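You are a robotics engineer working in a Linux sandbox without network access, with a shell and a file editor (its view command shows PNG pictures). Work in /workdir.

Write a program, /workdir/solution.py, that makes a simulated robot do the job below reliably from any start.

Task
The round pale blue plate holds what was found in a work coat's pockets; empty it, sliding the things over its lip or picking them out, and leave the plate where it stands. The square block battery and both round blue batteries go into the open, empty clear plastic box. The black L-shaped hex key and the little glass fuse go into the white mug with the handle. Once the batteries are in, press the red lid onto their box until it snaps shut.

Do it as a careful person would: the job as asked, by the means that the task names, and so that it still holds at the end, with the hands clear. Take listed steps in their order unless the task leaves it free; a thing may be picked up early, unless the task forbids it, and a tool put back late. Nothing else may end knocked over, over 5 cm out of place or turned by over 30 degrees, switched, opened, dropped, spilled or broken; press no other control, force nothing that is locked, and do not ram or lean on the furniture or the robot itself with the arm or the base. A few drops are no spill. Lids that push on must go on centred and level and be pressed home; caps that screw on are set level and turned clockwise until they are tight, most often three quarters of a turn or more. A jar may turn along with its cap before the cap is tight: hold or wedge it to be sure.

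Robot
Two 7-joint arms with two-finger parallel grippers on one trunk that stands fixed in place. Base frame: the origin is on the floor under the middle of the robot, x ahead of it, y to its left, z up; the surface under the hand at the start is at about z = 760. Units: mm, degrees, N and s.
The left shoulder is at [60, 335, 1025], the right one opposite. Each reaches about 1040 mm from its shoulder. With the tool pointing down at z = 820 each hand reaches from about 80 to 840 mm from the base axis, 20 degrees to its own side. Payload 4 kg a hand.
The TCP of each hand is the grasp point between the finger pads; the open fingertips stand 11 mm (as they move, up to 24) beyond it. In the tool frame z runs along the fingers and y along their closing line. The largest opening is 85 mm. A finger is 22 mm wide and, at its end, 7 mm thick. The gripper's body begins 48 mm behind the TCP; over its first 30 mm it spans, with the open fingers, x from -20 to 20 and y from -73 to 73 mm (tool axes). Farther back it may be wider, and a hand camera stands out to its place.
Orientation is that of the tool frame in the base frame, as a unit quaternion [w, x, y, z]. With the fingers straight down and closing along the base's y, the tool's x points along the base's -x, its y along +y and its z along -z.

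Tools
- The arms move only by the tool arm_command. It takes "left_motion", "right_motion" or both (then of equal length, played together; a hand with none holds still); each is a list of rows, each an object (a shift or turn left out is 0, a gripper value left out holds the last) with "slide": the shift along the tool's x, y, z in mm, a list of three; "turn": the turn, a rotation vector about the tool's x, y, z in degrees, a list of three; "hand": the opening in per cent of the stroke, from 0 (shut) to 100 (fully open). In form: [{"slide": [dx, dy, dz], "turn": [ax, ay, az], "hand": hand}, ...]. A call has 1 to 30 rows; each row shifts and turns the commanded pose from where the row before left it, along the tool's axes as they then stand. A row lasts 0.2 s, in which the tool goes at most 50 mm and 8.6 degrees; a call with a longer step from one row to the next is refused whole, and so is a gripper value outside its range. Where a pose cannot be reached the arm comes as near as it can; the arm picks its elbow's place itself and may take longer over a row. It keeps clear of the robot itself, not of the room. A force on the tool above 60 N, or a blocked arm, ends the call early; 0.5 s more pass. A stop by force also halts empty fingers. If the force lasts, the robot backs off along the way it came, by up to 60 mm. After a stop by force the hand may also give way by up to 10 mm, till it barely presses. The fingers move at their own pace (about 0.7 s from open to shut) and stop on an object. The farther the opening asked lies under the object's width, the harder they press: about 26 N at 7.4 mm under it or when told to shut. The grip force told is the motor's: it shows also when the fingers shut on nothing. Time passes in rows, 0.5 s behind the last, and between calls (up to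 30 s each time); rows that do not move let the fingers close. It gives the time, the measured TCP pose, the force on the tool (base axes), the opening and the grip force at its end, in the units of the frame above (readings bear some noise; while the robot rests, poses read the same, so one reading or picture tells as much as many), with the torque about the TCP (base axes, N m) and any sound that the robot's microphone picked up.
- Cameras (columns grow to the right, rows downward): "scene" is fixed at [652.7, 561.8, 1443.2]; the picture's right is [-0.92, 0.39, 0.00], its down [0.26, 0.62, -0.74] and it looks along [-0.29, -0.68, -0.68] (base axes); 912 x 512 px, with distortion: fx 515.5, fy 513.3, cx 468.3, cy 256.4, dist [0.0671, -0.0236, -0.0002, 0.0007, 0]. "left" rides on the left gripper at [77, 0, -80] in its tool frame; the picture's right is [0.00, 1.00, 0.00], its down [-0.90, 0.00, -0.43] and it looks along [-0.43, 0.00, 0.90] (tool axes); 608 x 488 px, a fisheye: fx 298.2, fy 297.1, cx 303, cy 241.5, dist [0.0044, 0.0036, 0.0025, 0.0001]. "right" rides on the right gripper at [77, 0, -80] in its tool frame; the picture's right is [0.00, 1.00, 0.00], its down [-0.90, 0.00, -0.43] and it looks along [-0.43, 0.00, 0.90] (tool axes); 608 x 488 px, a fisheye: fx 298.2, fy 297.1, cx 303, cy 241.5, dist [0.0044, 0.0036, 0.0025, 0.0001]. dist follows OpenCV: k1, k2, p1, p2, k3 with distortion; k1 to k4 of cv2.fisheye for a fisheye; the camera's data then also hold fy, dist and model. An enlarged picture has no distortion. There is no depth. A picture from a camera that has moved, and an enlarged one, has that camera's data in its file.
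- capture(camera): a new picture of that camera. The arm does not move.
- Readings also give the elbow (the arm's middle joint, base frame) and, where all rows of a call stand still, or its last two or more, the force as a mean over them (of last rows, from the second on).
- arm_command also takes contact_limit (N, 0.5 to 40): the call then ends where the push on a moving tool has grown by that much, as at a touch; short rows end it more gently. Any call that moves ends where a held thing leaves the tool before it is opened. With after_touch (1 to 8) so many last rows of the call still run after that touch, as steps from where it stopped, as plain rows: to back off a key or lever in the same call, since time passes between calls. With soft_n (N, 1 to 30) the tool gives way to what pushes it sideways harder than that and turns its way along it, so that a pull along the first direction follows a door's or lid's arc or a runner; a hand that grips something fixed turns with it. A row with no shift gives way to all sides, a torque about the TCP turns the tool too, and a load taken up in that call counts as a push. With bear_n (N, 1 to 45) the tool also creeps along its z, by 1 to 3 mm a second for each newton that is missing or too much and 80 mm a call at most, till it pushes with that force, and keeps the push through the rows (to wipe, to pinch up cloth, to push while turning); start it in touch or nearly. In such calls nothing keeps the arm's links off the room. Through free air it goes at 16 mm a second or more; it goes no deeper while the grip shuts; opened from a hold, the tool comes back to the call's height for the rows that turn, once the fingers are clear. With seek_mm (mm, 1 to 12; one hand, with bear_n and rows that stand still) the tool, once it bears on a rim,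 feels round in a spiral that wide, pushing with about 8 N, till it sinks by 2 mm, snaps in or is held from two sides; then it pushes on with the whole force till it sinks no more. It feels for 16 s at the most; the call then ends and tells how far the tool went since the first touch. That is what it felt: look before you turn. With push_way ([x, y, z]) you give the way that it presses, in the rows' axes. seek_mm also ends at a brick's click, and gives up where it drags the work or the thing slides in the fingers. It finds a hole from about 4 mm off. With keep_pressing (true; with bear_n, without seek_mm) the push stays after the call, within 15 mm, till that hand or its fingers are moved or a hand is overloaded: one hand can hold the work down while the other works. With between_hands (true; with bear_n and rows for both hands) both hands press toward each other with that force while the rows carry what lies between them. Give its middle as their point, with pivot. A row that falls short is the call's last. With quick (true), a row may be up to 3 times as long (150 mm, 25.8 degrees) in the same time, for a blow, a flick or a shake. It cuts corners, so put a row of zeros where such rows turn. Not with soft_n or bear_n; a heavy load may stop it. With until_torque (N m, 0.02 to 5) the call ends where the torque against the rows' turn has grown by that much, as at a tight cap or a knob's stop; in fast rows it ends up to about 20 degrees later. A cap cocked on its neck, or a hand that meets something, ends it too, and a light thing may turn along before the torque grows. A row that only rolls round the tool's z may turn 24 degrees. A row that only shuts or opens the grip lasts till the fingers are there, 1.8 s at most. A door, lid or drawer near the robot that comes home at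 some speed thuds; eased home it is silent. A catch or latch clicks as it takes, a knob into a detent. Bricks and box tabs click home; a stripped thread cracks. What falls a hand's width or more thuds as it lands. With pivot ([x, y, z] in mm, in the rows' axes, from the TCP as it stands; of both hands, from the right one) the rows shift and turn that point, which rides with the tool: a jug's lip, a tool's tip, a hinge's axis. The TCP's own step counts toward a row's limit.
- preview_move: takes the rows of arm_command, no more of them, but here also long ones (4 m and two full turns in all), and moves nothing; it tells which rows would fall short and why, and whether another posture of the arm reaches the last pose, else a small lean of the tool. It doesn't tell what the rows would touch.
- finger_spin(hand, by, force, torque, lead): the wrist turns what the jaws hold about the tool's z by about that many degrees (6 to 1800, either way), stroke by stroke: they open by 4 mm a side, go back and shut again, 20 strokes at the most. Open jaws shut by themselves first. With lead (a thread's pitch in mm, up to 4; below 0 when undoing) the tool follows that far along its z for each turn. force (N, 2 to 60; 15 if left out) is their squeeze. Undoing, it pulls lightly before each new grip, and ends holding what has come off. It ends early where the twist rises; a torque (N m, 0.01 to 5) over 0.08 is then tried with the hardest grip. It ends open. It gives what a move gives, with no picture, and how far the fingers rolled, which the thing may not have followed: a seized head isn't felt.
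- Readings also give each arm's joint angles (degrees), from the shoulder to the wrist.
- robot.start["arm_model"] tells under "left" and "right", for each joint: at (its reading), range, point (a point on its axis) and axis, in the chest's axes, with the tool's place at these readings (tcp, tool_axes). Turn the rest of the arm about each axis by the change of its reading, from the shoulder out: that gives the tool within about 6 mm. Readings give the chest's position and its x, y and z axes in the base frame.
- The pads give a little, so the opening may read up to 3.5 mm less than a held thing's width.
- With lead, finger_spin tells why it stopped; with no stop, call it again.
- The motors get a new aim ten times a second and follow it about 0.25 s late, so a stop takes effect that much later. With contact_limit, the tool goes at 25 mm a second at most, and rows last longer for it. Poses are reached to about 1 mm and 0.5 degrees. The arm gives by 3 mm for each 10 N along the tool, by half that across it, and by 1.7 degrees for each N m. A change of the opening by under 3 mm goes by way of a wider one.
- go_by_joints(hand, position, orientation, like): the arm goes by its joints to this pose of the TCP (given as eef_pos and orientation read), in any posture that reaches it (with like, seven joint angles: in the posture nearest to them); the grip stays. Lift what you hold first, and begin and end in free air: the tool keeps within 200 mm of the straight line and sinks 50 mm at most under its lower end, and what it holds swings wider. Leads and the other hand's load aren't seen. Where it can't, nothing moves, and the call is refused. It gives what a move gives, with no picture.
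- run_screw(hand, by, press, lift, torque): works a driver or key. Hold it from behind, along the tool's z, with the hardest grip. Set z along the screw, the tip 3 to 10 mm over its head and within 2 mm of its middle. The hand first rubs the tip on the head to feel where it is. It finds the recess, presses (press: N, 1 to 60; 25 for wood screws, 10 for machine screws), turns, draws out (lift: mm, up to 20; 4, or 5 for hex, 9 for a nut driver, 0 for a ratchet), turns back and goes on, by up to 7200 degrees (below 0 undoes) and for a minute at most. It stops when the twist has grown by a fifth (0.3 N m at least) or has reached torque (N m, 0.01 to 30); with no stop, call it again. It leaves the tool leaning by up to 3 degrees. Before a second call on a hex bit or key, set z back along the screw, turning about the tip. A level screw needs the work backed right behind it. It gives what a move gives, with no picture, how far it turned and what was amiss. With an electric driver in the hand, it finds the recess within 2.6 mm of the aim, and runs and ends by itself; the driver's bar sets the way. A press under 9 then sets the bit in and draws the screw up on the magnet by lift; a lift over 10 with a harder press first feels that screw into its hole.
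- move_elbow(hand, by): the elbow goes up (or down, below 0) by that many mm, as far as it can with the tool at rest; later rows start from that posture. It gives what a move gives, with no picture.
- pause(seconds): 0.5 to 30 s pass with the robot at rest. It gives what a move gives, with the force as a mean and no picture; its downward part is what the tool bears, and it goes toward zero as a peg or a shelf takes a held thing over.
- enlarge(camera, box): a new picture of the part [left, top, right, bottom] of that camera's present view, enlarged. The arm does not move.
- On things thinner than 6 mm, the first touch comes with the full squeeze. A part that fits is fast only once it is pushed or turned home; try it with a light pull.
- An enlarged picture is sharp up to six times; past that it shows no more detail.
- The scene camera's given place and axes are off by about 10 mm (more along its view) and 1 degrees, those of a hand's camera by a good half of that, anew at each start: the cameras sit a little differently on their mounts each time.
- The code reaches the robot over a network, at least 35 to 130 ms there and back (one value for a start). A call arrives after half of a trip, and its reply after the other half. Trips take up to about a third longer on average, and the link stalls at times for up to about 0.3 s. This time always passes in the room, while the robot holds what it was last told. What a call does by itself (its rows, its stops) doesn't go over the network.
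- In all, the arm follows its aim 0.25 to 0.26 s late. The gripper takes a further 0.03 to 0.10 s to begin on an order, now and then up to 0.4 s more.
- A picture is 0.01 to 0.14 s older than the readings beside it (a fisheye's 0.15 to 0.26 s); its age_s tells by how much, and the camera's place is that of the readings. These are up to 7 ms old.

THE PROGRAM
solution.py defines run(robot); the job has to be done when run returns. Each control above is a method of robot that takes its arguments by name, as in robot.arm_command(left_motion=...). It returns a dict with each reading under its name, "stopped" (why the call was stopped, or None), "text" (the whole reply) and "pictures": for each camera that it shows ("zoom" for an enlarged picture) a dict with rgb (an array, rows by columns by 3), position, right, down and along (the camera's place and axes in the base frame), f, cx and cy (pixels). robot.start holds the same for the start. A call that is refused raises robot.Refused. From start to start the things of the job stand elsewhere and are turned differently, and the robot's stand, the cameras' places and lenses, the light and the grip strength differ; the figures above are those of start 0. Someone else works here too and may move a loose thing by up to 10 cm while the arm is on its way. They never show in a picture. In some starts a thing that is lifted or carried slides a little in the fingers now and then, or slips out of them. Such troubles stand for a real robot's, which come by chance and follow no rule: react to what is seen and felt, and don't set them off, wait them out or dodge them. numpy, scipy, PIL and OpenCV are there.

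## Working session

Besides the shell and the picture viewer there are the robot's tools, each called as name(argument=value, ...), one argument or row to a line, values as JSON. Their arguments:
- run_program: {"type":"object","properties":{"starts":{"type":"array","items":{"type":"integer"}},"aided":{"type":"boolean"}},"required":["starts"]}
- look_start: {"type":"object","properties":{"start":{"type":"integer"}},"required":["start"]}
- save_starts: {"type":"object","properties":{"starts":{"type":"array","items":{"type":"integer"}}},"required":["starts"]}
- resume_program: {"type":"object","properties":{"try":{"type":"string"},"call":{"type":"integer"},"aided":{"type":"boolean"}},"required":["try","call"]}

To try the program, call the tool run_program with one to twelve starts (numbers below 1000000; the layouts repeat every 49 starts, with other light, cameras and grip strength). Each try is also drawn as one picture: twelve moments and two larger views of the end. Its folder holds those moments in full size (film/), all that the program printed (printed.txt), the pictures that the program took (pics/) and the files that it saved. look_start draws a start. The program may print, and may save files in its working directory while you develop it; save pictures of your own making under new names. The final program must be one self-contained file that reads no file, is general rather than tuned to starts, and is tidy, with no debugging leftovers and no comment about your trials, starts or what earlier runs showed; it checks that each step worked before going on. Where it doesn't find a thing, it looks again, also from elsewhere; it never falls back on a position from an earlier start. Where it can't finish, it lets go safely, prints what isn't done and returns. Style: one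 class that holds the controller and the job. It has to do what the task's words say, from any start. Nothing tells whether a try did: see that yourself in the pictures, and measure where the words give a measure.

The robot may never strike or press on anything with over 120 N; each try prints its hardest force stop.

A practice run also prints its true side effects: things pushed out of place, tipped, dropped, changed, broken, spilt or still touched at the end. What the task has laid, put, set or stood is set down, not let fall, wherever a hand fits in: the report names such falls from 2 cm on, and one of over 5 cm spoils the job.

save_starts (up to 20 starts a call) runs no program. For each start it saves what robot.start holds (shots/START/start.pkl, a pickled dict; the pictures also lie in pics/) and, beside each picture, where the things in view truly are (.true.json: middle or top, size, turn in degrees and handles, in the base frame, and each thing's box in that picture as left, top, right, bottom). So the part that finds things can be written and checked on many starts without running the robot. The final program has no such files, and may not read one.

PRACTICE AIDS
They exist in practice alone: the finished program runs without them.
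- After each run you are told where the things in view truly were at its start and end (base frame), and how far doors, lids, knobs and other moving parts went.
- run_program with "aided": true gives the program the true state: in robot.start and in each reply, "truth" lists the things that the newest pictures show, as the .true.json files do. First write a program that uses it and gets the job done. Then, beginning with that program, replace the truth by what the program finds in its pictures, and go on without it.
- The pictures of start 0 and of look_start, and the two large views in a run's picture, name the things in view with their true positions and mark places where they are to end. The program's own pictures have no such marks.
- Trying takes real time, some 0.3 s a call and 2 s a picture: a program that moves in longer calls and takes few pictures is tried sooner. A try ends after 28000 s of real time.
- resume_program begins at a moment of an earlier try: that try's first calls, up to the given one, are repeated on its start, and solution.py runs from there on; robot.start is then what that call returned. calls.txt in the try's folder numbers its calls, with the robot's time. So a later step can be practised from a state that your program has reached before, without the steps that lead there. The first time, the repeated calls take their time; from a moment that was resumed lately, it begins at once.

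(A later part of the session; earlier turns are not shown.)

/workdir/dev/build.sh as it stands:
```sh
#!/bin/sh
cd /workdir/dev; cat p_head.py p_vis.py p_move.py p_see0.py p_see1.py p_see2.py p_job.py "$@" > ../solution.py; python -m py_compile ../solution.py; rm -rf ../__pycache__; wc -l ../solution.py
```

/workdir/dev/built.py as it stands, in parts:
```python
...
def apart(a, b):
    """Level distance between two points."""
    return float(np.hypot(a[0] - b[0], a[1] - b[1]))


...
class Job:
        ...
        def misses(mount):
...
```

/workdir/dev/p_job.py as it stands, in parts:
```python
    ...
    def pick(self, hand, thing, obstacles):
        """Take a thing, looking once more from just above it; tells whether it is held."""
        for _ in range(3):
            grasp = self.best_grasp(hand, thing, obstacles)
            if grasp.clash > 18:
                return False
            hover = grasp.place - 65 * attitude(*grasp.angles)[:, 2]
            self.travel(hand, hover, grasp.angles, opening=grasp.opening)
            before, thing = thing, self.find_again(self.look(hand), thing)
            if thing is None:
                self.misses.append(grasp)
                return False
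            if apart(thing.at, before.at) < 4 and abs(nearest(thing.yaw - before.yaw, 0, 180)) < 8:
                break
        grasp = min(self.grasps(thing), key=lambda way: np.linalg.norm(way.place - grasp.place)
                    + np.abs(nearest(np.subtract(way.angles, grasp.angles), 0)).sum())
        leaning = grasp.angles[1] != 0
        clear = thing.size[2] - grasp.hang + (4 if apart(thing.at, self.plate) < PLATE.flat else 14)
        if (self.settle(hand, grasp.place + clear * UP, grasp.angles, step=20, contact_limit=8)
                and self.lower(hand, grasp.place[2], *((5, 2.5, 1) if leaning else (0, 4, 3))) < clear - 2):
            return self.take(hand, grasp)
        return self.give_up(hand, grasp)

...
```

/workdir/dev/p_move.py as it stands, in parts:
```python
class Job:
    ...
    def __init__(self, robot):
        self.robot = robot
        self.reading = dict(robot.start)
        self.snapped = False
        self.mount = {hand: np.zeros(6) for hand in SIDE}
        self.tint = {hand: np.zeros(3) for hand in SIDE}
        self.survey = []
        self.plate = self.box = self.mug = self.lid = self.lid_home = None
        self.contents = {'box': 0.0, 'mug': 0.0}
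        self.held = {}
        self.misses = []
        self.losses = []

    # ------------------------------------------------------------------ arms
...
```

View /workdir/view/a.png

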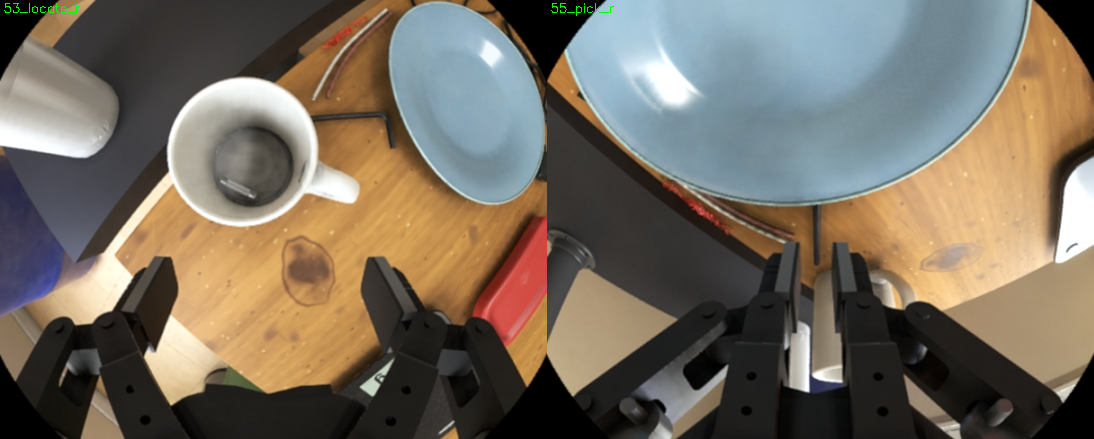

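```bash
cd /workdir/dev; python - <<'P'
def sub(f,a,b):
    s=open(f).read(); assert s.count(a)==1,(f,a,s.count(a)); open(f,'w').write(s.replace(a,b))
sub('p_job.py','''            if thing is None:
                self.misses.append(grasp)
                return False
''','''            if thing is None and any(apart(place, before.at) < 4 for place in self.unseen):
                thing = before      # found here twice, so it has not gone but is hidden from this side
            if thing is None:
                self.unseen.append(before.at)
                return False
''')
sub('p_move.py','''        self.misses = []
''','''        self.misses = []
        self.unseen = []
''')
P
./build.sh wrap_log.py
```

```text
1300 ../solution.py
```

run_program(
  starts=[7,2010,2012,2014,2018,2020,2022,2024,2026,2028,2030,2032],
  aided=true,
)

```text
start 7: the program ran to its end; ended at 404 s after 267 calls; force stops 0; side effects: none; picture: runs/038_start7/film.png
truly, at the start (base frame, mm): block battery middle [379.0, -53.0, 788.0], turned -90.0 degrees; food box middle [440.0, 290.0, 797.0], turned -90.0 degrees; aa battery middle [328.0, 6.0, 771.0], turned -94.0 degrees; aa battery middle [297.0, -32.0, 772.0], turned -88.0 degrees; glass fuse middle [389.0, 17.0, 767.0], turned -90.0 degrees; mug middle [355.0, -308.0, 807.0], turned -60.0 degrees; hex key middle [351.0, -20.0, 767.0], turned 0.0 degrees; alcohol dispenser middle [640.0, 140.0, 801.0], turned -90.0 degrees; spudger middle [564.0, 362.0, 762.0], turned -81.0 degrees; clean cotton swab middle [623.0, 273.0, 762.0], turned -4.0 degrees; clean cotton swab middle [627.0, 256.0, 762.0], turned -7.0 degrees; black extension lead middle [401.0, 122.0, 765.0]; clean cotton swab middle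 [630.0, 241.0, 762.0], turned -10.0 degrees; extension lead plug middle [523.0, 61.0, 768.0], turned -51.0 degrees; flex bracket middle [336.0, 388.0, 770.0], turned -90.0 degrees; tweezer leaf middle [290.0, 311.0, 767.0], turned to 3.2 degrees (shut 3.0, open 0.0)
truly, at the end (base frame, mm): food box middle [440.0, 290.0, 796.0], turned -90.0 degrees; aa battery middle [442.0, 319.0, 777.0], turned 0.0 degrees; aa battery middle [444.0, 265.0, 777.0], turned 0.0 degrees; glass fuse middle [351.0, -301.0, 770.0], turned -97.0 degrees; mug middle [355.0, -308.0, 807.0], turned -60.0 degrees; hex key middle [335.0, -294.0, 808.0], turned 55.0 degrees; lid middle [440.0, 290.0, 827.0], turned -90.0 degrees; kitchen scale tare button middle [484.0, -345.0, 779.0], slid to -0.0 (shut 0.0, open 2.0); flex bracket middle [336.0, 388.0, 770.0], turned -90.0 degrees; battery bracket middle [339.0, 421.0, 770.0], turned -90.0 degrees; silicone repair mat middle [368.0, 428.0, 763.0], turned -90.0 degrees; opened phone middle [307.0, 397.0, 767.0], turned -90.0 degrees; sensor ribbon middle [311.0, 453.0, 775.0]; screen flex cable middle [294.0, 378.0, 770.0], turned -90.0 degrees; board flex cable middle [293.0, 399.0, 770.0], turned -90.0 degrees; phone battery middle [295.0, 397.0, 768.0], turned -90.0 degrees
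truly, parts that move: tweezer leaf turns from 3 (shut) to 0 (open) degrees: 3.2 at the start, 3.2 to 3.2 on the way, 3.2 at the end; kitchen scale tare button slides from 0 (shut) to 2 (open) mm: -0 at the start, -0 to -0 on the way, -0 at the end; screwdriver swivel cap turns from 0 (shut) to 360 (open) degrees: 0 at the start, 0 to 0 on the way, 0 at the end
Done.

start 2010: the program ran to its end; ended at 387 s after 263 calls; force stops 0; side effects: none; picture: runs/038_start2010/film.png
truly, at the start (base frame, mm): block battery middle [379.0, -53.0, 788.0], turned -90.0 degrees; food box middle [440.0, 290.0, 797.0], turned -90.0 degrees; aa battery middle [328.0, 6.0, 771.0], turned -94.0 degrees; aa battery middle [297.0, -32.0, 772.0], turned -88.0 degrees; glass fuse middle [389.0, 17.0, 767.0], turned -90.0 degrees; mug middle [261.0, -233.0, 807.0], turned 27.0 degrees; hex key middle [351.0, -20.0, 767.0], turned 0.0 degrees; lid middle [560.0, -100.0, 778.0], turned -90.0 degrees; spudger middle [564.0, 362.0, 762.0], turned -81.0 degrees; clean cotton swab middle [623.0, 273.0, 762.0], turned -4.0 degrees; clean cotton swab middle [627.0, 256.0, 762.0], turned -7.0 degrees; black extension lead middle [401.0, 122.0, 765.0]; alcohol dispenser middle [640.0, 140.0, 801.0], turned -90.0 degrees; clean cotton swab middle [630.0, 241.0, 762.0], turned -10.0 degrees; flex bracket middle [336.0, 388.0, 770.0], turned -90.0 degrees; plate middle [347.0, -18.0, 774.0], turned -90.0 degrees
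truly, at the end (base frame, mm): food box middle [440.0, 290.0, 796.0], turned -90.0 degrees; mug middle [261.0, -233.0, 807.0], turned 27.0 degrees; hex key middle [235.0, -248.0, 810.0], turned 60.0 degrees; lid middle [440.0, 290.0, 826.0], turned -90.0 degrees; kitchen scale tare button middle [484.0, -345.0, 779.0], slid to -0.0 (shut 0.0, open 2.0); flex bracket middle [336.0, 388.0, 770.0], turned -90.0 degrees; battery bracket middle [339.0, 421.0, 770.0], turned -90.0 degrees; silicone repair mat middle [368.0, 428.0, 763.0], turned -90.0 degrees; opened phone middle [307.0, 397.0, 767.0], turned -90.0 degrees; sensor ribbon middle [311.0, 453.0, 775.0]; screen flex cable middle [294.0, 378.0, 770.0], turned -90.0 degrees; board flex cable middle [293.0, 399.0, 770.0], turned -90.0 degrees; phone battery middle [295.0, 397.0, 768.0], turned -90.0 degrees; used cotton swab middle [370.0, 498.0, 765.0], turned 147.0 degrees; tweezer leaf middle [290.0, 311.0, 767.0], turned to 3.2 degrees (shut 3.0, open 0.0); bent tweezers middle [295.0, 319.0, 763.0], turned 41.0 degrees
truly, parts that move: kitchen scale tare button slides from 0 (shut) to 2 (open) mm: -0 at the start, -0 to -0 on the way, -0 at the end; tweezer leaf turns from 3 (shut) to 0 (open) degrees: 3.2 at the start, 3.2 to 3.2 on the way, 3.2 at the end; screwdriver swivel cap turns from 0 (shut) to 360 (open) degrees: 0 at the start, 0 to 0 on the way, 0 at the end
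Done.

start 2012: the program ran to its end; ended at 433 s after 287 calls; force stops 0; side effects: none; picture: runs/038_start2012/film.png
truly, at the start (base frame, mm): block battery middle [379.0, -53.0, 788.0], turned -90.0 degrees; food box middle [440.0, 290.0, 797.0], turned -90.0 degrees; aa battery middle [328.0, 6.0, 771.0], turned -94.0 degrees; aa battery middle [297.0, -32.0, 772.0], turned -88.0 degrees; glass fuse middle [389.0, 17.0, 767.0], turned -90.0 degrees; mug middle [254.0, -290.0, 807.0], turned 112.0 degrees; hex key middle [351.0, -20.0, 767.0], turned 0.0 degrees; lid middle [560.0, -100.0, 778.0], turned -90.0 degrees; plate middle [347.0, -18.0, 774.0], turned -90.0 degrees; extension lead coupler middle [482.0, 29.0, 768.0], turned -57.0 degrees; kitchen scale tare button middle [484.0, -345.0, 779.0], slid to -0.0 (shut 0.0, open 2.0); kitchen scale middle [570.0, -290.0, 769.0], turned -90.0 degrees; black extension lead middle [401.0, 122.0, 765.0]; tweezer leaf middle [290.0, 311.0, 767.0], turned to 3.2 degrees (shut 3.0, open 0.0); old toothbrush middle [248.0, 251.0, 771.0], turned -79.0 degrees; bent tweezers middle [295.0, 319.0, 763.0], turned 41.0 degrees
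truly, at the end (base frame, mm): food box middle [440.0, 290.0, 796.0], turned -90.0 degrees; aa battery middle [445.0, 311.0, 777.0], turned 0.0 degrees; glass fuse middle [256.0, -309.0, 770.0], turned -179.0 degrees; mug middle [256.0, -293.0, 807.0], turned 119.0 degrees; hex key middle [266.0, -316.0, 811.0], turned 88.0 degrees; lid middle [440.0, 290.0, 826.0], turned -90.0 degrees; kitchen scale tare button middle [484.0, -345.0, 779.0], slid to -0.0 (shut 0.0, open 2.0); flex bracket middle [336.0, 388.0, 770.0], turned -90.0 degrees; battery bracket middle [339.0, 421.0, 770.0], turned -90.0 degrees; used cotton swab middle [409.0, 437.0, 765.0], turned -69.0 degrees; silicone repair mat middle [368.0, 428.0, 763.0], turned -90.0 degrees; opened phone middle [307.0, 397.0, 767.0], turned -90.0 degrees; sensor ribbon middle [311.0, 453.0, 775.0]; screen flex cable middle [294.0, 378.0, 770.0], turned -90.0 degrees; board flex cable middle [293.0, 399.0, 770.0], turned -90.0 degrees; syringe middle [423.0, 477.0, 771.0], turned -4.0 degrees
truly, parts that move: kitchen scale tare button slides from 0 (shut) to 2 (open) mm: -0 at the start, -0 to -0 on the way, -0 at the end; tweezer leaf turns from 3 (shut) to 0 (open) degrees: 3.2 at the start, 3.2 to 3.2 on the way, 3.2 at the end; screwdriver swivel cap turns from 0 (shut) to 360 (open) degrees: 0 at the start, 0 to 0 on the way, 0 at the end
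Done.

start 2014: the program ran to its end; ended at 393 s after 261 calls; force stops 0; side effects: none; picture: runs/038_start2014/film.png
truly, at the start (base frame, mm): block battery middle [379.0, -53.0, 788.0], turned -90.0 degrees; food box middle [440.0, 290.0, 797.0], turned -90.0 degrees; aa battery middle [328.0, 6.0, 771.0], turned -94.0 degrees; aa battery middle [297.0, -32.0, 772.0], turned -88.0 degrees; glass fuse middle [389.0, 17.0, 767.0], turned -90.0 degrees; mug middle [339.0, -288.0, 807.0], turned 142.0 degrees; hex key middle [351.0, -20.0, 767.0], turned 0.0 degrees; black extension lead middle [401.0, 122.0, 765.0]; lid middle [560.0, -100.0, 778.0], turned -90.0 degrees; tweezer leaf middle [290.0, 311.0, 767.0], turned to 3.2 degrees (shut 3.0, open 0.0); old toothbrush middle [248.0, 251.0, 771.0], turned -79.0 degrees; bent tweezers middle [295.0, 319.0, 763.0], turned 41.0 degrees; cross bit middle [224.0, 242.0, 775.0], turned 10.0 degrees; precision screwdriver middle [227.0, 184.0, 772.0], turned 10.0 degrees; plate middle [347.0, -18.0, 774.0], turned -90.0 degrees; extension lead plug middle [523.0, 61.0, 768.0], turned -51.0 degrees
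truly, at the end (base frame, mm): food box middle [440.0, 290.0, 796.0], turned -90.0 degrees; mug middle [340.0, -289.0, 807.0], turned 144.0 degrees; hex key middle [353.0, -303.0, 807.0], turned 79.0 degrees; lid middle [440.0, 290.0, 826.0], turned -90.0 degrees; kitchen scale tare button middle [484.0, -345.0, 779.0], slid to -0.0 (shut 0.0, open 2.0); flex bracket middle [336.0, 388.0, 770.0], turned -90.0 degrees; battery bracket middle [339.0, 421.0, 770.0], turned -90.0 degrees; used cotton swab middle [409.0, 437.0, 765.0], turned -69.0 degrees; silicone repair mat middle [368.0, 428.0, 763.0], turned -90.0 degrees; opened phone middle [307.0, 397.0, 767.0], turned -90.0 degrees; sensor ribbon middle [311.0, 453.0, 775.0]; screen flex cable middle [294.0, 378.0, 770.0], turned -90.0 degrees; board flex cable middle [293.0, 399.0, 770.0], turned -90.0 degrees; syringe middle [423.0, 477.0, 771.0], turned -4.0 degrees; phone battery middle [295.0, 397.0, 768.0], turned -90.0 degrees; syringe plunger middle [424.0, 511.0, 774.0], slid to -0.0 (shut 0.0, open 42.0)
truly, parts that move: tweezer leaf turns from 3 (shut) to 0 (open) degrees: 3.2 at the start, 3.2 to 3.2 on the way, 3.2 at the end; kitchen scale tare button slides from 0 (shut) to 2 (open) mm: -0 at the start, -0 to -0 on the way, -0 at the end; screwdriver swivel cap turns from 0 (shut) to 360 (open) degrees: 0 at the start, 0 to 0 on the way, 0 at the end; syringe plunger slides from 0 (shut) to 42 (open) mm: -0 at the start, -0 to -0 on the way, -0 at the end
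Done.

start 2018: the program ran to its end; ended at 390 s after 253 calls; force stops 0; side effects: none; picture: runs/038_start2018/film.png
truly, at the start (base frame, mm): block battery middle [379.0, -53.0, 788.0], turned -90.0 degrees; food box middle [440.0, 290.0, 797.0], turned -90.0 degrees; aa battery middle [328.0, 6.0, 771.0], turned -94.0 degrees; aa battery middle [297.0, -32.0, 772.0], turned -88.0 degrees; glass fuse middle [389.0, 17.0, 767.0], turned -90.0 degrees; mug middle [360.0, -251.0, 807.0], turned -173.0 degrees; hex key middle [351.0, -20.0, 767.0], turned 0.0 degrees; lid middle [560.0, -100.0, 778.0], turned -90.0 degrees; black extension lead middle [401.0, 122.0, 765.0]; plate middle [347.0, -18.0, 774.0], turned -90.0 degrees; extension lead plug middle [523.0, 61.0, 768.0], turned -51.0 degrees; extension lead coupler middle [482.0, 29.0, 768.0], turned -57.0 degrees; alcohol dispenser middle [640.0, 140.0, 801.0], turned -90.0 degrees; kitchen scale tare button middle [484.0, -345.0, 779.0], slid to -0.0 (shut 0.0, open 2.0); thin black cable middle [273.0, 100.0, 763.0]; old toothbrush middle [248.0, 251.0, 771.0], turned -79.0 degrees
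truly, at the end (base frame, mm): block battery middle [440.0, 258.0, 794.0], turned 0.0 degrees; food box middle [440.0, 290.0, 796.0], turned -90.0 degrees; aa battery middle [442.0, 311.0, 777.0], turned 0.0 degrees; aa battery middle [444.0, 279.0, 777.0], turned 0.0 degrees; glass fuse middle [377.0, -263.0, 770.0], turned -91.0 degrees; mug middle [361.0, -250.0, 807.0], turned -175.0 degrees; hex key middle [376.0, -256.0, 810.0], turned 83.0 degrees; lid middle [440.0, 290.0, 826.0], turned -90.0 degrees; kitchen scale tare button middle [484.0, -345.0, 779.0], slid to -0.0 (shut 0.0, open 2.0); flex bracket middle [336.0, 388.0, 770.0], turned -90.0 degrees; used cotton swab middle [409.0, 437.0, 765.0], turned -69.0 degrees; silicone repair mat middle [368.0, 428.0, 763.0], turned -90.0 degrees; opened phone middle [307.0, 397.0, 767.0], turned -90.0 degrees; sensor ribbon middle [311.0, 453.0, 775.0]; screen flex cable middle [294.0, 378.0, 770.0], turned -90.0 degrees; board flex cable middle [293.0, 399.0, 770.0], turned -90.0 degrees
truly, parts that move: kitchen scale tare button slides from 0 (shut) to 2 (open) mm: -0 at the start, -0 to -0 on the way, -0 at the end; tweezer leaf turns from 3 (shut) to 0 (open) degrees: 3.2 at the start, 3.2 to 3.2 on the way, 3.2 at the end; screwdriver swivel cap turns from 0 (shut) to 360 (open) degrees: 0 at the start, 0 to 0 on the way, 0 at the end; syringe plunger slides from 0 (shut) to 42 (open) mm: -0 at the start, -0 to -0 on the way, -0 at the end
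Done.

start 2020: the program ran to its end; ended at 467 s after 306 calls; force stops 0; side effects: hex key on the floor; picture: runs/038_start2020/film.png
truly, at the start (base frame, mm): block battery middle [379.0, -3.0, 788.0], turned -90.0 degrees; food box middle [440.0, 340.0, 797.0], turned -90.0 degrees; aa battery middle [328.0, 56.0, 771.0], turned -94.0 degrees; aa battery middle [297.0, 18.0, 772.0], turned -88.0 degrees; glass fuse middle [389.0, 67.0, 767.0], turned -90.0 degrees; mug middle [329.0, -307.0, 807.0], turned 86.0 degrees; hex key middle [351.0, 30.0, 767.0], turned 0.0 degrees; plate middle [347.0, 32.0, 774.0], turned -90.0 degrees; brown wire middle [229.0, -31.0, 762.0]; lid middle [560.0, -50.0, 778.0], turned -90.0 degrees; extension lead coupler middle [482.0, 79.0, 768.0], turned -57.0 degrees; white wire middle [222.0, -38.0, 762.0]; red wire tangle middle [209.0, -32.0, 762.0], turned -89.0 degrees; extension lead plug middle [523.0, 111.0, 768.0], turned -51.0 degrees; black extension lead middle [401.0, 172.0, 765.0]; thin black cable middle [273.0, 150.0, 763.0]
truly, at the end (base frame, mm): food box middle [440.0, 340.0, 796.0], turned -90.0 degrees; glass fuse middle [330.0, -335.0, 770.0], turned -90.0 degrees; mug middle [330.0, -307.0, 807.0], turned 87.0 degrees; lid middle [440.0, 340.0, 826.0], turned -90.0 degrees; flex bracket middle [336.0, 438.0, 770.0], turned -90.0 degrees; kitchen scale tare button middle [484.0, -295.0, 779.0], slid to -0.0 (shut 0.0, open 2.0); battery bracket middle [338.0, 471.0, 770.0], turned -90.0 degrees; screen flex cable middle [293.0, 428.0, 770.0], turned -90.0 degrees; opened phone middle [307.0, 447.0, 767.0], turned -90.0 degrees; tweezer leaf middle [290.0, 361.0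, 767.0], turned to 3.2 degrees (shut 3.0, open 0.0); used cotton swab middle [409.0, 487.0, 765.0], turned -69.0 degrees; silicone repair mat middle [368.0, 478.0, 763.0], turned -90.0 degrees; bent tweezers middle [295.0, 369.0, 763.0], turned 41.0 degrees; board flex cable middle [293.0, 449.0, 770.0], turned -90.0 degrees; phone battery middle [295.0, 447.0, 768.0], turned -90.0 degrees; sensor ribbon middle [311.0, 503.0, 775.0]
truly, parts that move: kitchen scale tare button slides from 0 (shut) to 2 (open) mm: -0 at the start, -0 to -0 on the way, -0 at the end; tweezer leaf turns from 3 (shut) to 0 (open) degrees: 3.2 at the start, 3.2 to 3.2 on the way, 3.2 at the end; screwdriver swivel cap turns from 0 (shut) to 360 (open) degrees: 0 at the start, 0 to 0 on the way, 0 at the end
Not sure: the hex key went into the mug but could not be seen there.
Done.

start 2022: the program ran to its end; ended at 405 s after 253 calls; force stops 0; side effects: none; picture: runs/038_start2022/film.png
truly, at the start (base frame, mm): block battery middle [379.0, -53.0, 788.0], turned -90.0 degrees; food box middle [440.0, 290.0, 797.0], turned -90.0 degrees; aa battery middle [328.0, 6.0, 771.0], turned -94.0 degrees; aa battery middle [297.0, -32.0, 772.0], turned -88.0 degrees; glass fuse middle [389.0, 17.0, 767.0], turned -90.0 degrees; mug middle [372.0, -260.0, 807.0], turned 128.0 degrees; hex key middle [351.0, -20.0, 767.0], turned 0.0 degrees; lid middle [560.0, -100.0, 778.0], turned -90.0 degrees; plate middle [347.0, -18.0, 774.0], turned -90.0 degrees; extension lead coupler middle [482.0, 29.0, 768.0], turned -57.0 degrees; black extension lead middle [401.0, 122.0, 765.0]; kitchen scale middle [570.0, -290.0, 769.0], turned -90.0 degrees; kitchen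 scale tare button middle [484.0, -345.0, 779.0], slid to -0.0 (shut 0.0, open 2.0); extension lead plug middle [523.0, 61.0, 768.0], turned -51.0 degrees; brown wire middle [229.0, -81.0, 762.0]; white wire middle [222.0, -88.0, 762.0]
truly, at the end (base frame, mm): food box middle [440.0, 289.0, 796.0], turned -91.0 degrees; aa battery middle [445.0, 305.0, 777.0], turned -1.0 degrees; aa battery middle [443.0, 268.0, 777.0], turned 0.0 degrees; glass fuse middle [374.0, -283.0, 770.0], turned -76.0 degrees; mug middle [372.0, -260.0, 807.0], turned 128.0 degrees; hex key middle [371.0, -282.0, 810.0], turned 60.0 degrees; lid middle [441.0, 289.0, 827.0], turned -91.0 degrees; kitchen scale tare button middle [484.0, -345.0, 779.0], slid to -0.0 (shut 0.0, open 2.0); flex bracket middle [336.0, 388.0, 770.0], turned -90.0 degrees; battery bracket middle [339.0, 421.0, 770.0], turned -90.0 degrees; used cotton swab middle [409.0, 437.0, 765.0], turned -69.0 degrees; silicone repair mat middle [368.0, 428.0, 763.0], turned -90.0 degrees; opened phone middle [307.0, 397.0, 767.0], turned -90.0 degrees; sensor ribbon middle [311.0, 453.0, 775.0]; screen flex cable middle [294.0, 378.0, 770.0], turned -90.0 degrees; board flex cable middle [293.0, 399.0, 770.0], turned -90.0 degrees
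truly, parts that move: kitchen scale tare button slides from 0 (shut) to 2 (open) mm: -0 at the start, -0 to -0 on the way, -0 at the end; tweezer leaf turns from 3 (shut) to 0 (open) degrees: 3.2 at the start, 3.2 to 3.2 on the way, 3.2 at the end; screwdriver swivel cap turns from 0 (shut) to 360 (open) degrees: 0 at the start, 0 to 0 on the way, 0 at the end; syringe plunger slides from 0 (shut) to 42 (open) mm: -0 at the start, -0 to -0 on the way, -0 at the end
Done.

start 2024: the program ran to its end; ended at 386 s after 258 calls; force stops 0; side effects: none; picture: runs/038_start2024/film.png
truly, at the start (base frame, mm): block battery middle [379.0, -53.0, 788.0], turned -90.0 degrees; food box middle [440.0, 290.0, 797.0], turned -90.0 degrees; aa battery middle [328.0, 6.0, 771.0], turned -94.0 degrees; aa battery middle [297.0, -32.0, 772.0], turned -88.0 degrees; glass fuse middle [389.0, 17.0, 767.0], turned -90.0 degrees; mug middle [243.0, -266.0, 807.0], turned -105.0 degrees; hex key middle [351.0, -20.0, 767.0], turned 0.0 degrees; tweezer leaf middle [290.0, 311.0, 767.0], turned to 3.2 degrees (shut 3.0, open 0.0); plate middle [347.0, -18.0, 774.0], turned -90.0 degrees; bent tweezers middle [295.0, 319.0, 763.0], turned 41.0 degrees; old toothbrush middle [248.0, 251.0, 771.0], turned -79.0 degrees; flex bracket middle [336.0, 388.0, 770.0], turned -90.0 degrees; screen flex cable middle [294.0, 378.0, 770.0], turned -90.0 degrees; black extension lead middle [401.0, 122.0, 765.0]; opened phone middle [307.0, 397.0, 767.0], turned -90.0 degrees; board flex cable middle [293.0, 399.0, 770.0], turned -90.0 degrees
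truly, at the end (base frame, mm): food box middle [440.0, 290.0, 796.0], turned -90.0 degrees; glass fuse middle [243.0, -245.0, 770.0], turned -162.0 degrees; mug middle [243.0, -265.0, 807.0], turned -107.0 degrees; hex key middle [243.0, -254.0, 808.0], turned 78.0 degrees; lid middle [440.0, 290.0, 826.0], turned -90.0 degrees; kitchen scale tare button middle [484.0, -345.0, 779.0], slid to -0.0 (shut 0.0, open 2.0); flex bracket middle [336.0, 388.0, 770.0], turned -90.0 degrees; used cotton swab middle [409.0, 437.0, 765.0], turned -69.0 degrees; silicone repair mat middle [368.0, 428.0, 763.0], turned -90.0 degrees; opened phone middle [307.0, 397.0, 767.0], turned -90.0 degrees; sensor ribbon middle [311.0, 453.0, 775.0]; screen flex cable middle [294.0, 378.0, 770.0], turned -90.0 degrees; board flex cable middle [293.0, 399.0, 770.0], turned -90.0 degrees; syringe middle [423.0, 477.0, 771.0], turned -4.0 degrees; phone battery middle [295.0, 397.0, 768.0], turned -90.0 degrees; syringe plunger middle [424.0, 511.0, 774.0], slid to -0.0 (shut 0.0, open 42.0)
truly, parts that move: tweezer leaf turns from 3 (shut) to 0 (open) degrees: 3.2 at the start, 3.2 to 3.2 on the way, 3.2 at the end; kitchen scale tare button slides from 0 (shut) to 2 (open) mm: -0 at the start, -0 to -0 on the way, -0 at the end; screwdriver swivel cap turns from 0 (shut) to 360 (open) degrees: 0 at the start, 0 to 0 on the way, 0 at the end; syringe plunger slides from 0 (shut) to 42 (open) mm: -0 at the start, -0 to -0 on the way, -0 at the end
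Done.

start 2026: the program ran to its end; ended at 395 s after 259 calls; force stops 0; side effects: none; picture: runs/038_start2026/film.png
truly, at the start (base frame, mm): block battery middle [379.0, -53.0, 788.0], turned -90.0 degrees; food box middle [440.0, 290.0, 797.0], turned -90.0 degrees; aa battery middle [328.0, 6.0, 771.0], turned -94.0 degrees; aa battery middle [297.0, -32.0, 772.0], turned -88.0 degrees; glass fuse middle [389.0, 17.0, 767.0], turned -90.0 degrees; mug middle [370.0, -236.0, 807.0], turned -91.0 degrees; hex key middle [351.0, -20.0, 767.0], turned 0.0 degrees; black extension lead middle [401.0, 122.0, 765.0]; tweezer leaf middle [290.0, 311.0, 767.0], turned to 3.2 degrees (shut 3.0, open 0.0); old toothbrush middle [248.0, 251.0, 771.0], turned -79.0 degrees; bent tweezers middle [295.0, 319.0, 763.0], turned 41.0 degrees; extension lead plug middle [523.0, 61.0, 768.0], turned -51.0 degrees; cross bit middle [224.0, 242.0, 775.0], turned 10.0 degrees; precision screwdriver middle [227.0, 184.0, 772.0], turned 10.0 degrees; thin black cable middle [273.0, 100.0, 763.0]; extension lead coupler middle [482.0, 29.0, 768.0], turned -57.0 degrees
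truly, at the end (base frame, mm): food box middle [441.0, 290.0, 796.0], turned -90.0 degrees; glass fuse middle [381.0, -227.0, 770.0], turned -110.0 degrees; mug middle [370.0, -236.0, 807.0], turned -91.0 degrees; hex key middle [366.0, -228.0, 811.0], turned 85.0 degrees; lid middle [441.0, 290.0, 826.0], turned -90.0 degrees; kitchen scale tare button middle [484.0, -345.0, 779.0], slid to -0.0 (shut 0.0, open 2.0); flex bracket middle [336.0, 388.0, 770.0], turned -90.0 degrees; used cotton swab middle [409.0, 437.0, 765.0], turned -69.0 degrees; silicone repair mat middle [368.0, 428.0, 763.0], turned -90.0 degrees; opened phone middle [307.0, 397.0, 767.0], turned -90.0 degrees; sensor ribbon middle [311.0, 453.0, 775.0]; screen flex cable middle [294.0, 378.0, 770.0], turned -90.0 degrees; board flex cable middle [293.0, 399.0, 770.0], turned -90.0 degrees; syringe middle [423.0, 477.0, 771.0], turned -4.0 degrees; phone battery middle [295.0, 397.0, 768.0], turned -90.0 degrees; syringe plunger middle [424.0, 511.0, 774.0], slid to -0.0 (shut 0.0, open 42.0)
truly, parts that move: tweezer leaf turns from 3 (shut) to 0 (open) degrees: 3.2 at the start, 3.2 to 3.2 on the way, 3.2 at the end; kitchen scale tare button slides from 0 (shut) to 2 (open) mm: -0 at the start, -0 to -0 on the way, -0 at the end; screwdriver swivel cap turns from 0 (shut) to 360 (open) degrees: 0 at the start, 0 to 0 on the way, 0 at the end; syringe plunger slides from 0 (shut) to 42 (open) mm: -0 at the start, -0 to -0 on the way, -0 at the end
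Done.

start 2028: the program ran to its end; ended at 396 s after 260 calls; force stops 0; side effects: none; picture: runs/038_start2028/film.png
truly, at the start (base frame, mm): block battery middle [378.0, -103.0, 788.0], turned -90.0 degrees; food box middle [440.0, 240.0, 797.0], turned -90.0 degrees; aa battery middle [328.0, -44.0, 771.0], turned -94.0 degrees; aa battery middle [297.0, -82.0, 772.0], turned -88.0 degrees; glass fuse middle [389.0, -33.0, 767.0], turned -90.0 degrees; mug middle [307.0, -410.0, 807.0], turned -176.0 degrees; hex key middle [351.0, -70.0, 767.0], turned 0.0 degrees; black extension lead middle [401.0, 72.0, 765.0]; tweezer leaf middle [290.0, 261.0, 767.0], turned to 3.2 degrees (shut 3.0, open 0.0); bent tweezers middle [295.0, 269.0, 763.0], turned 41.0 degrees; old toothbrush middle [248.0, 201.0, 771.0], turned -79.0 degrees; flex bracket middle [336.0, 338.0, 770.0], turned -90.0 degrees; extension lead plug middle [523.0, 11.0, 768.0], turned -51.0 degrees; alcohol dispenser middle [640.0, 90.0, 801.0], turned -90.0 degrees; cross bit middle [224.0, 192.0, 775.0], turned 10.0 degrees; screen flex cable middle [294.0, 328.0, 770.0], turned -90.0 degrees
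truly, at the end (base frame, mm): food box middle [440.0, 240.0, 796.0], turned -90.0 degrees; aa battery middle [445.0, 260.0, 777.0], turned 0.0 degrees; aa battery middle [444.0, 231.0, 777.0], turned 0.0 degrees; glass fuse middle [330.0, -417.0, 770.0], turned -72.0 degrees; mug middle [307.0, -410.0, 807.0], turned -176.0 degrees; hex key middle [326.0, -420.0, 815.0], turned -174.0 degrees; lid middle [440.0, 240.0, 826.0], turned -90.0 degrees; kitchen scale tare button middle [484.0, -395.0, 779.0], slid to -0.0 (shut 0.0, open 2.0); used cotton swab middle [409.0, 387.0, 765.0], turned -69.0 degrees; syringe middle [423.0, 427.0, 771.0], turned -4.0 degrees; syringe plunger middle [424.0, 461.0, 774.0], slid to -0.0 (shut 0.0, open 42.0); silicone repair mat middle [368.0, 378.0, 763.0], turned -90.0 degrees; sensor ribbon middle [311.0, 403.0, 775.0]; flex bracket middle [336.0, 338.0, 770.0], turned -90.0 degrees; used cotton swab middle [370.0, 448.0, 765.0], turned 147.0 degrees; opened phone middle [307.0, 347.0, 767.0], turned -90.0 degrees
truly, parts that move: tweezer leaf turns from 3 (shut) to 0 (open) degrees: 3.2 at the start, 3.2 to 3.2 on the way, 3.2 at the end; kitchen scale tare button slides from 0 (shut) to 2 (open) mm: -0 at the start, -0 to -0 on the way, -0 at the end; screwdriver swivel cap turns from 0 (shut) to 360 (open) degrees: 0 at the start, 0 to 0 on the way, 0 at the end; syringe plunger slides from 0 (shut) to 42 (open) mm: -0 at the start, -0 to -0 on the way, -0 at the end
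Done.

start 2030: the program ran to its end; ended at 387 s after 253 calls; force stops 0; side effects: none; picture: runs/038_start2030/film.png
truly, at the start (base frame, mm): block battery middle [429.0, -53.0, 788.0], turned -90.0 degrees; food box middle [490.0, 290.0, 797.0], turned -90.0 degrees; aa battery middle [378.0, 6.0, 771.0], turned -94.0 degrees; aa battery middle [347.0, -32.0, 772.0], turned -88.0 degrees; glass fuse middle [439.0, 17.0, 767.0], turned -90.0 degrees; mug middle [390.0, -295.0, 807.0], turned -122.0 degrees; hex key middle [401.0, -20.0, 767.0], turned 0.0 degrees; plate middle [397.0, -18.0, 774.0], turned -90.0 degrees; lid middle [610.0, -100.0, 778.0], turned -90.0 degrees; black extension lead middle [451.0, 122.0, 765.0]; brown wire middle [279.0, -81.0, 762.0]; white wire middle [272.0, -88.0, 762.0]; kitchen scale tare button middle [534.0, -345.0, 779.0], slid to -0.0 (shut 0.0, open 2.0); red wire tangle middle [259.0, -82.0, 762.0], turned -89.0 degrees; precision screwdriver middle [277.0, 184.0, 772.0], turned 10.0 degrees; old toothbrush middle [298.0, 251.0, 771.0], turned -79.0 degrees
truly, at the end (base frame, mm): food box middle [490.0, 290.0, 796.0], turned -90.0 degrees; glass fuse middle [396.0, -288.0, 770.0], turned -86.0 degrees; mug middle [391.0, -294.0, 807.0], turned -124.0 degrees; hex key middle [400.0, -285.0, 812.0], turned 76.0 degrees; lid middle [490.0, 290.0, 826.0], turned -90.0 degrees; flex bracket middle [386.0, 388.0, 770.0], turned -90.0 degrees; battery bracket middle [388.0, 421.0, 770.0], turned -90.0 degrees; screen flex cable middle [343.0, 378.0, 770.0], turned -90.0 degrees; board flex cable middle [343.0, 399.0, 770.0], turned -90.0 degrees; sensor ribbon middle [361.0,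 453.0, 775.0]; opened phone middle [357.0, 397.0, 767.0], turned -90.0 degrees; phone battery middle [345.0, 397.0, 768.0], turned -90.0 degrees; silicone repair mat middle [418.0, 428.0, 763.0], turned -90.0 degrees; used cotton swab middle [459.0, 437.0, 765.0], turned -69.0 degrees; tweezer leaf middle [340.0, 311.0, 767.0], turned to 3.2 degrees (shut 3.0, open 0.0); charging port plate middle [296.0, 382.0, 769.0], turned -90.0 degrees
truly, parts that move: kitchen scale tare button slides from 0 (shut) to 2 (open) mm: -0 at the start, -0 to -0 on the way, -0 at the end; tweezer leaf turns from 3 (shut) to 0 (open) degrees: 3.2 at the start, 3.2 to 3.2 on the way, 3.2 at the end; screwdriver swivel cap turns from 0 (shut) to 360 (open) degrees: 0 at the start, 0 to 0 on the way, 0 at the end
Done.

start 2032: the program ran to its end; ended at 390 s after 260 calls; force stops 0; side effects: none; picture: runs/038_start2032/film.png
truly, at the start (base frame, mm): block battery middle [379.0, -53.0, 788.0], turned -90.0 degrees; food box middle [440.0, 290.0, 797.0], turned -90.0 degrees; aa battery middle [328.0, 6.0, 771.0], turned -94.0 degrees; aa battery middle [297.0, -32.0, 772.0], turned -88.0 degrees; glass fuse middle [389.0, 17.0, 767.0], turned -90.0 degrees; mug middle [377.0, -218.0, 807.0], turned 90.0 degrees; hex key middle [351.0, -20.0, 767.0], turned 0.0 degrees; black extension lead middle [401.0, 122.0, 765.0]; lid middle [560.0, -100.0, 778.0], turned -90.0 degrees; plate middle [347.0, -18.0, 774.0], turned -90.0 degrees; kitchen scale tare button middle [484.0, -345.0, 779.0], slid to -0.0 (shut 0.0, open 2.0); extension lead plug middle [523.0, 61.0, 768.0], turned -51.0 degrees; old toothbrush middle [248.0, 251.0, 771.0],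 turned -79.0 degrees; tweezer leaf middle [290.0, 311.0, 767.0], turned to 3.2 degrees (shut 3.0, open 0.0); kitchen scale middle [570.0, -290.0, 769.0], turned -90.0 degrees; extension lead coupler middle [482.0, 29.0, 768.0], turned -57.0 degrees
truly, at the end (base frame, mm): food box middle [440.0, 290.0, 796.0], turned -90.0 degrees; glass fuse middle [378.0, -252.0, 770.0], turned -86.0 degrees; mug middle [377.0, -218.0, 807.0], turned 90.0 degrees; hex key middle [375.0, -245.0, 810.0], turned 85.0 degrees; lid middle [440.0, 290.0, 826.0], turned -90.0 degrees; kitchen scale tare button middle [484.0, -345.0, 779.0], slid to -0.0 (shut 0.0, open 2.0); flex bracket middle [336.0, 388.0, 770.0], turned -90.0 degrees; battery bracket middle [339.0, 421.0, 770.0], turned -90.0 degrees; silicone repair mat middle [368.0, 428.0, 763.0], turned -90.0 degrees; opened phone middle [307.0, 397.0, 767.0], turned -90.0 degrees; sensor ribbon middle [311.0, 453.0, 775.0]; screen flex cable middle [294.0, 378.0, 770.0], turned -90.0 degrees; board flex cable middle [293.0, 399.0, 770.0], turned -90.0 degrees; phone battery middle [295.0, 397.0, 768.0], turned -90.0 degrees; tweezer leaf middle [290.0, 311.0, 767.0], turned to 3.2 degrees (shut 3.0, open 0.0); bent tweezers middle [295.0, 319.0, 763.0], turned 41.0 degrees
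truly, parts that move: kitchen scale tare button slides from 0 (shut) to 2 (open) mm: -0 at the start, -0 to -0 on the way, -0 at the end; tweezer leaf turns from 3 (shut) to 0 (open) degrees: 3.2 at the start, 3.2 to 3.2 on the way, 3.2 at the end; screwdriver swivel cap turns from 0 (shut) to 360 (open) degrees: 0 at the start, 0 to 0 on the way, 0 at the end
Done.
```

```bash
cd /workdir; for r in runs/038_*; do echo == $r $(cat $r/printed.txt); grep '^!' $r/log.txt | cut -c1-190; done
```

```text
== runs/038_start2010 Done.
== runs/038_start2012 Done.
! lost lid [517.8 -97.8 830.2] 0.0 ['take', 'pick_lid']
! pick_lid False
== runs/038_start2014 Done.
== runs/038_start2018 Done.
== runs/038_start2020 Not sure: the hex key went into the mug but could not be seen there. Done.
! arrived key False {'box': 1540, 'mug': np.int64(236)}
! locate key 41 8
! lost lid [517.3 -48.5 829.9] 0.0 ['take', 'pick_lid']
! pick_lid False
== runs/038_start2022 Done.
== runs/038_start2024 Done.
== runs/038_start2026 Done.
== runs/038_start2028 Done.
! lost key [ 340.  -398.   856.5] 0.0 ['put_key_in_mug', 'f']
! put_key_in_mug False
== runs/038_start2030 Done.
== runs/038_start2032 Done.
== runs/038_start7 Done.
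```

```bash
cd /workdir; ls dev runs | head -120
```

```text
dev:
__pycache__
base.py
base2.py
build.sh
built.py
cal0.py
cal1.py
data.py
e1.py
e10.py
e11.py
e12.py
e13.py
e14.py
e15.py
e16.py
e2.py
e3.py
e4.py
e5.py
e6.py
e7.py
e8.py
e9.py
fault.sh
kin.py
mont.py
off.py
p_head.py
p_job.py
p_move.py
p_see0.py
p_see1.py
p_see2.py
p_vis.py
par.txt
t1.py
t10.py
t11.py
t12.py
t13.py
t14.py
t15.py
t16.py
t17.py
t2.py
t3.py
t4.py
t5.py
t6.py
t7.py
t8.py
t9.py
tile.py
wf.py
wrap_aided.py
wrap_fault.py
wrap_log.py
wrap_res.py
wrap_turn.py

runs:
003_start0
004_start0
005_start0
006_start0
007_start0
008_start0
009_start0
010_start0
011_start0
012_start0
013_start0
014_start0
015_start0
016_start0
017_start0
018_start0
019_start0
020_start0
021_start0
022_start0
023_start3
024_start12
024_start16
024_start4
024_start8
025_start107
025_start120
025_start133
025_start57
025_start59
025_start69
025_start76
025_start82
027_start107
027_start69
028_start1
028_start10
029_start104
029_start154
029_start2
029_start205
029_start256
029_start54
030_start12
030_start20
030_start25
030_start4
031_start1003
031_start1010
031_start1017
031_start1031
031_start1038
031_start1045
031_start1052
031_start1059
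031_start1066
031_start1080
```

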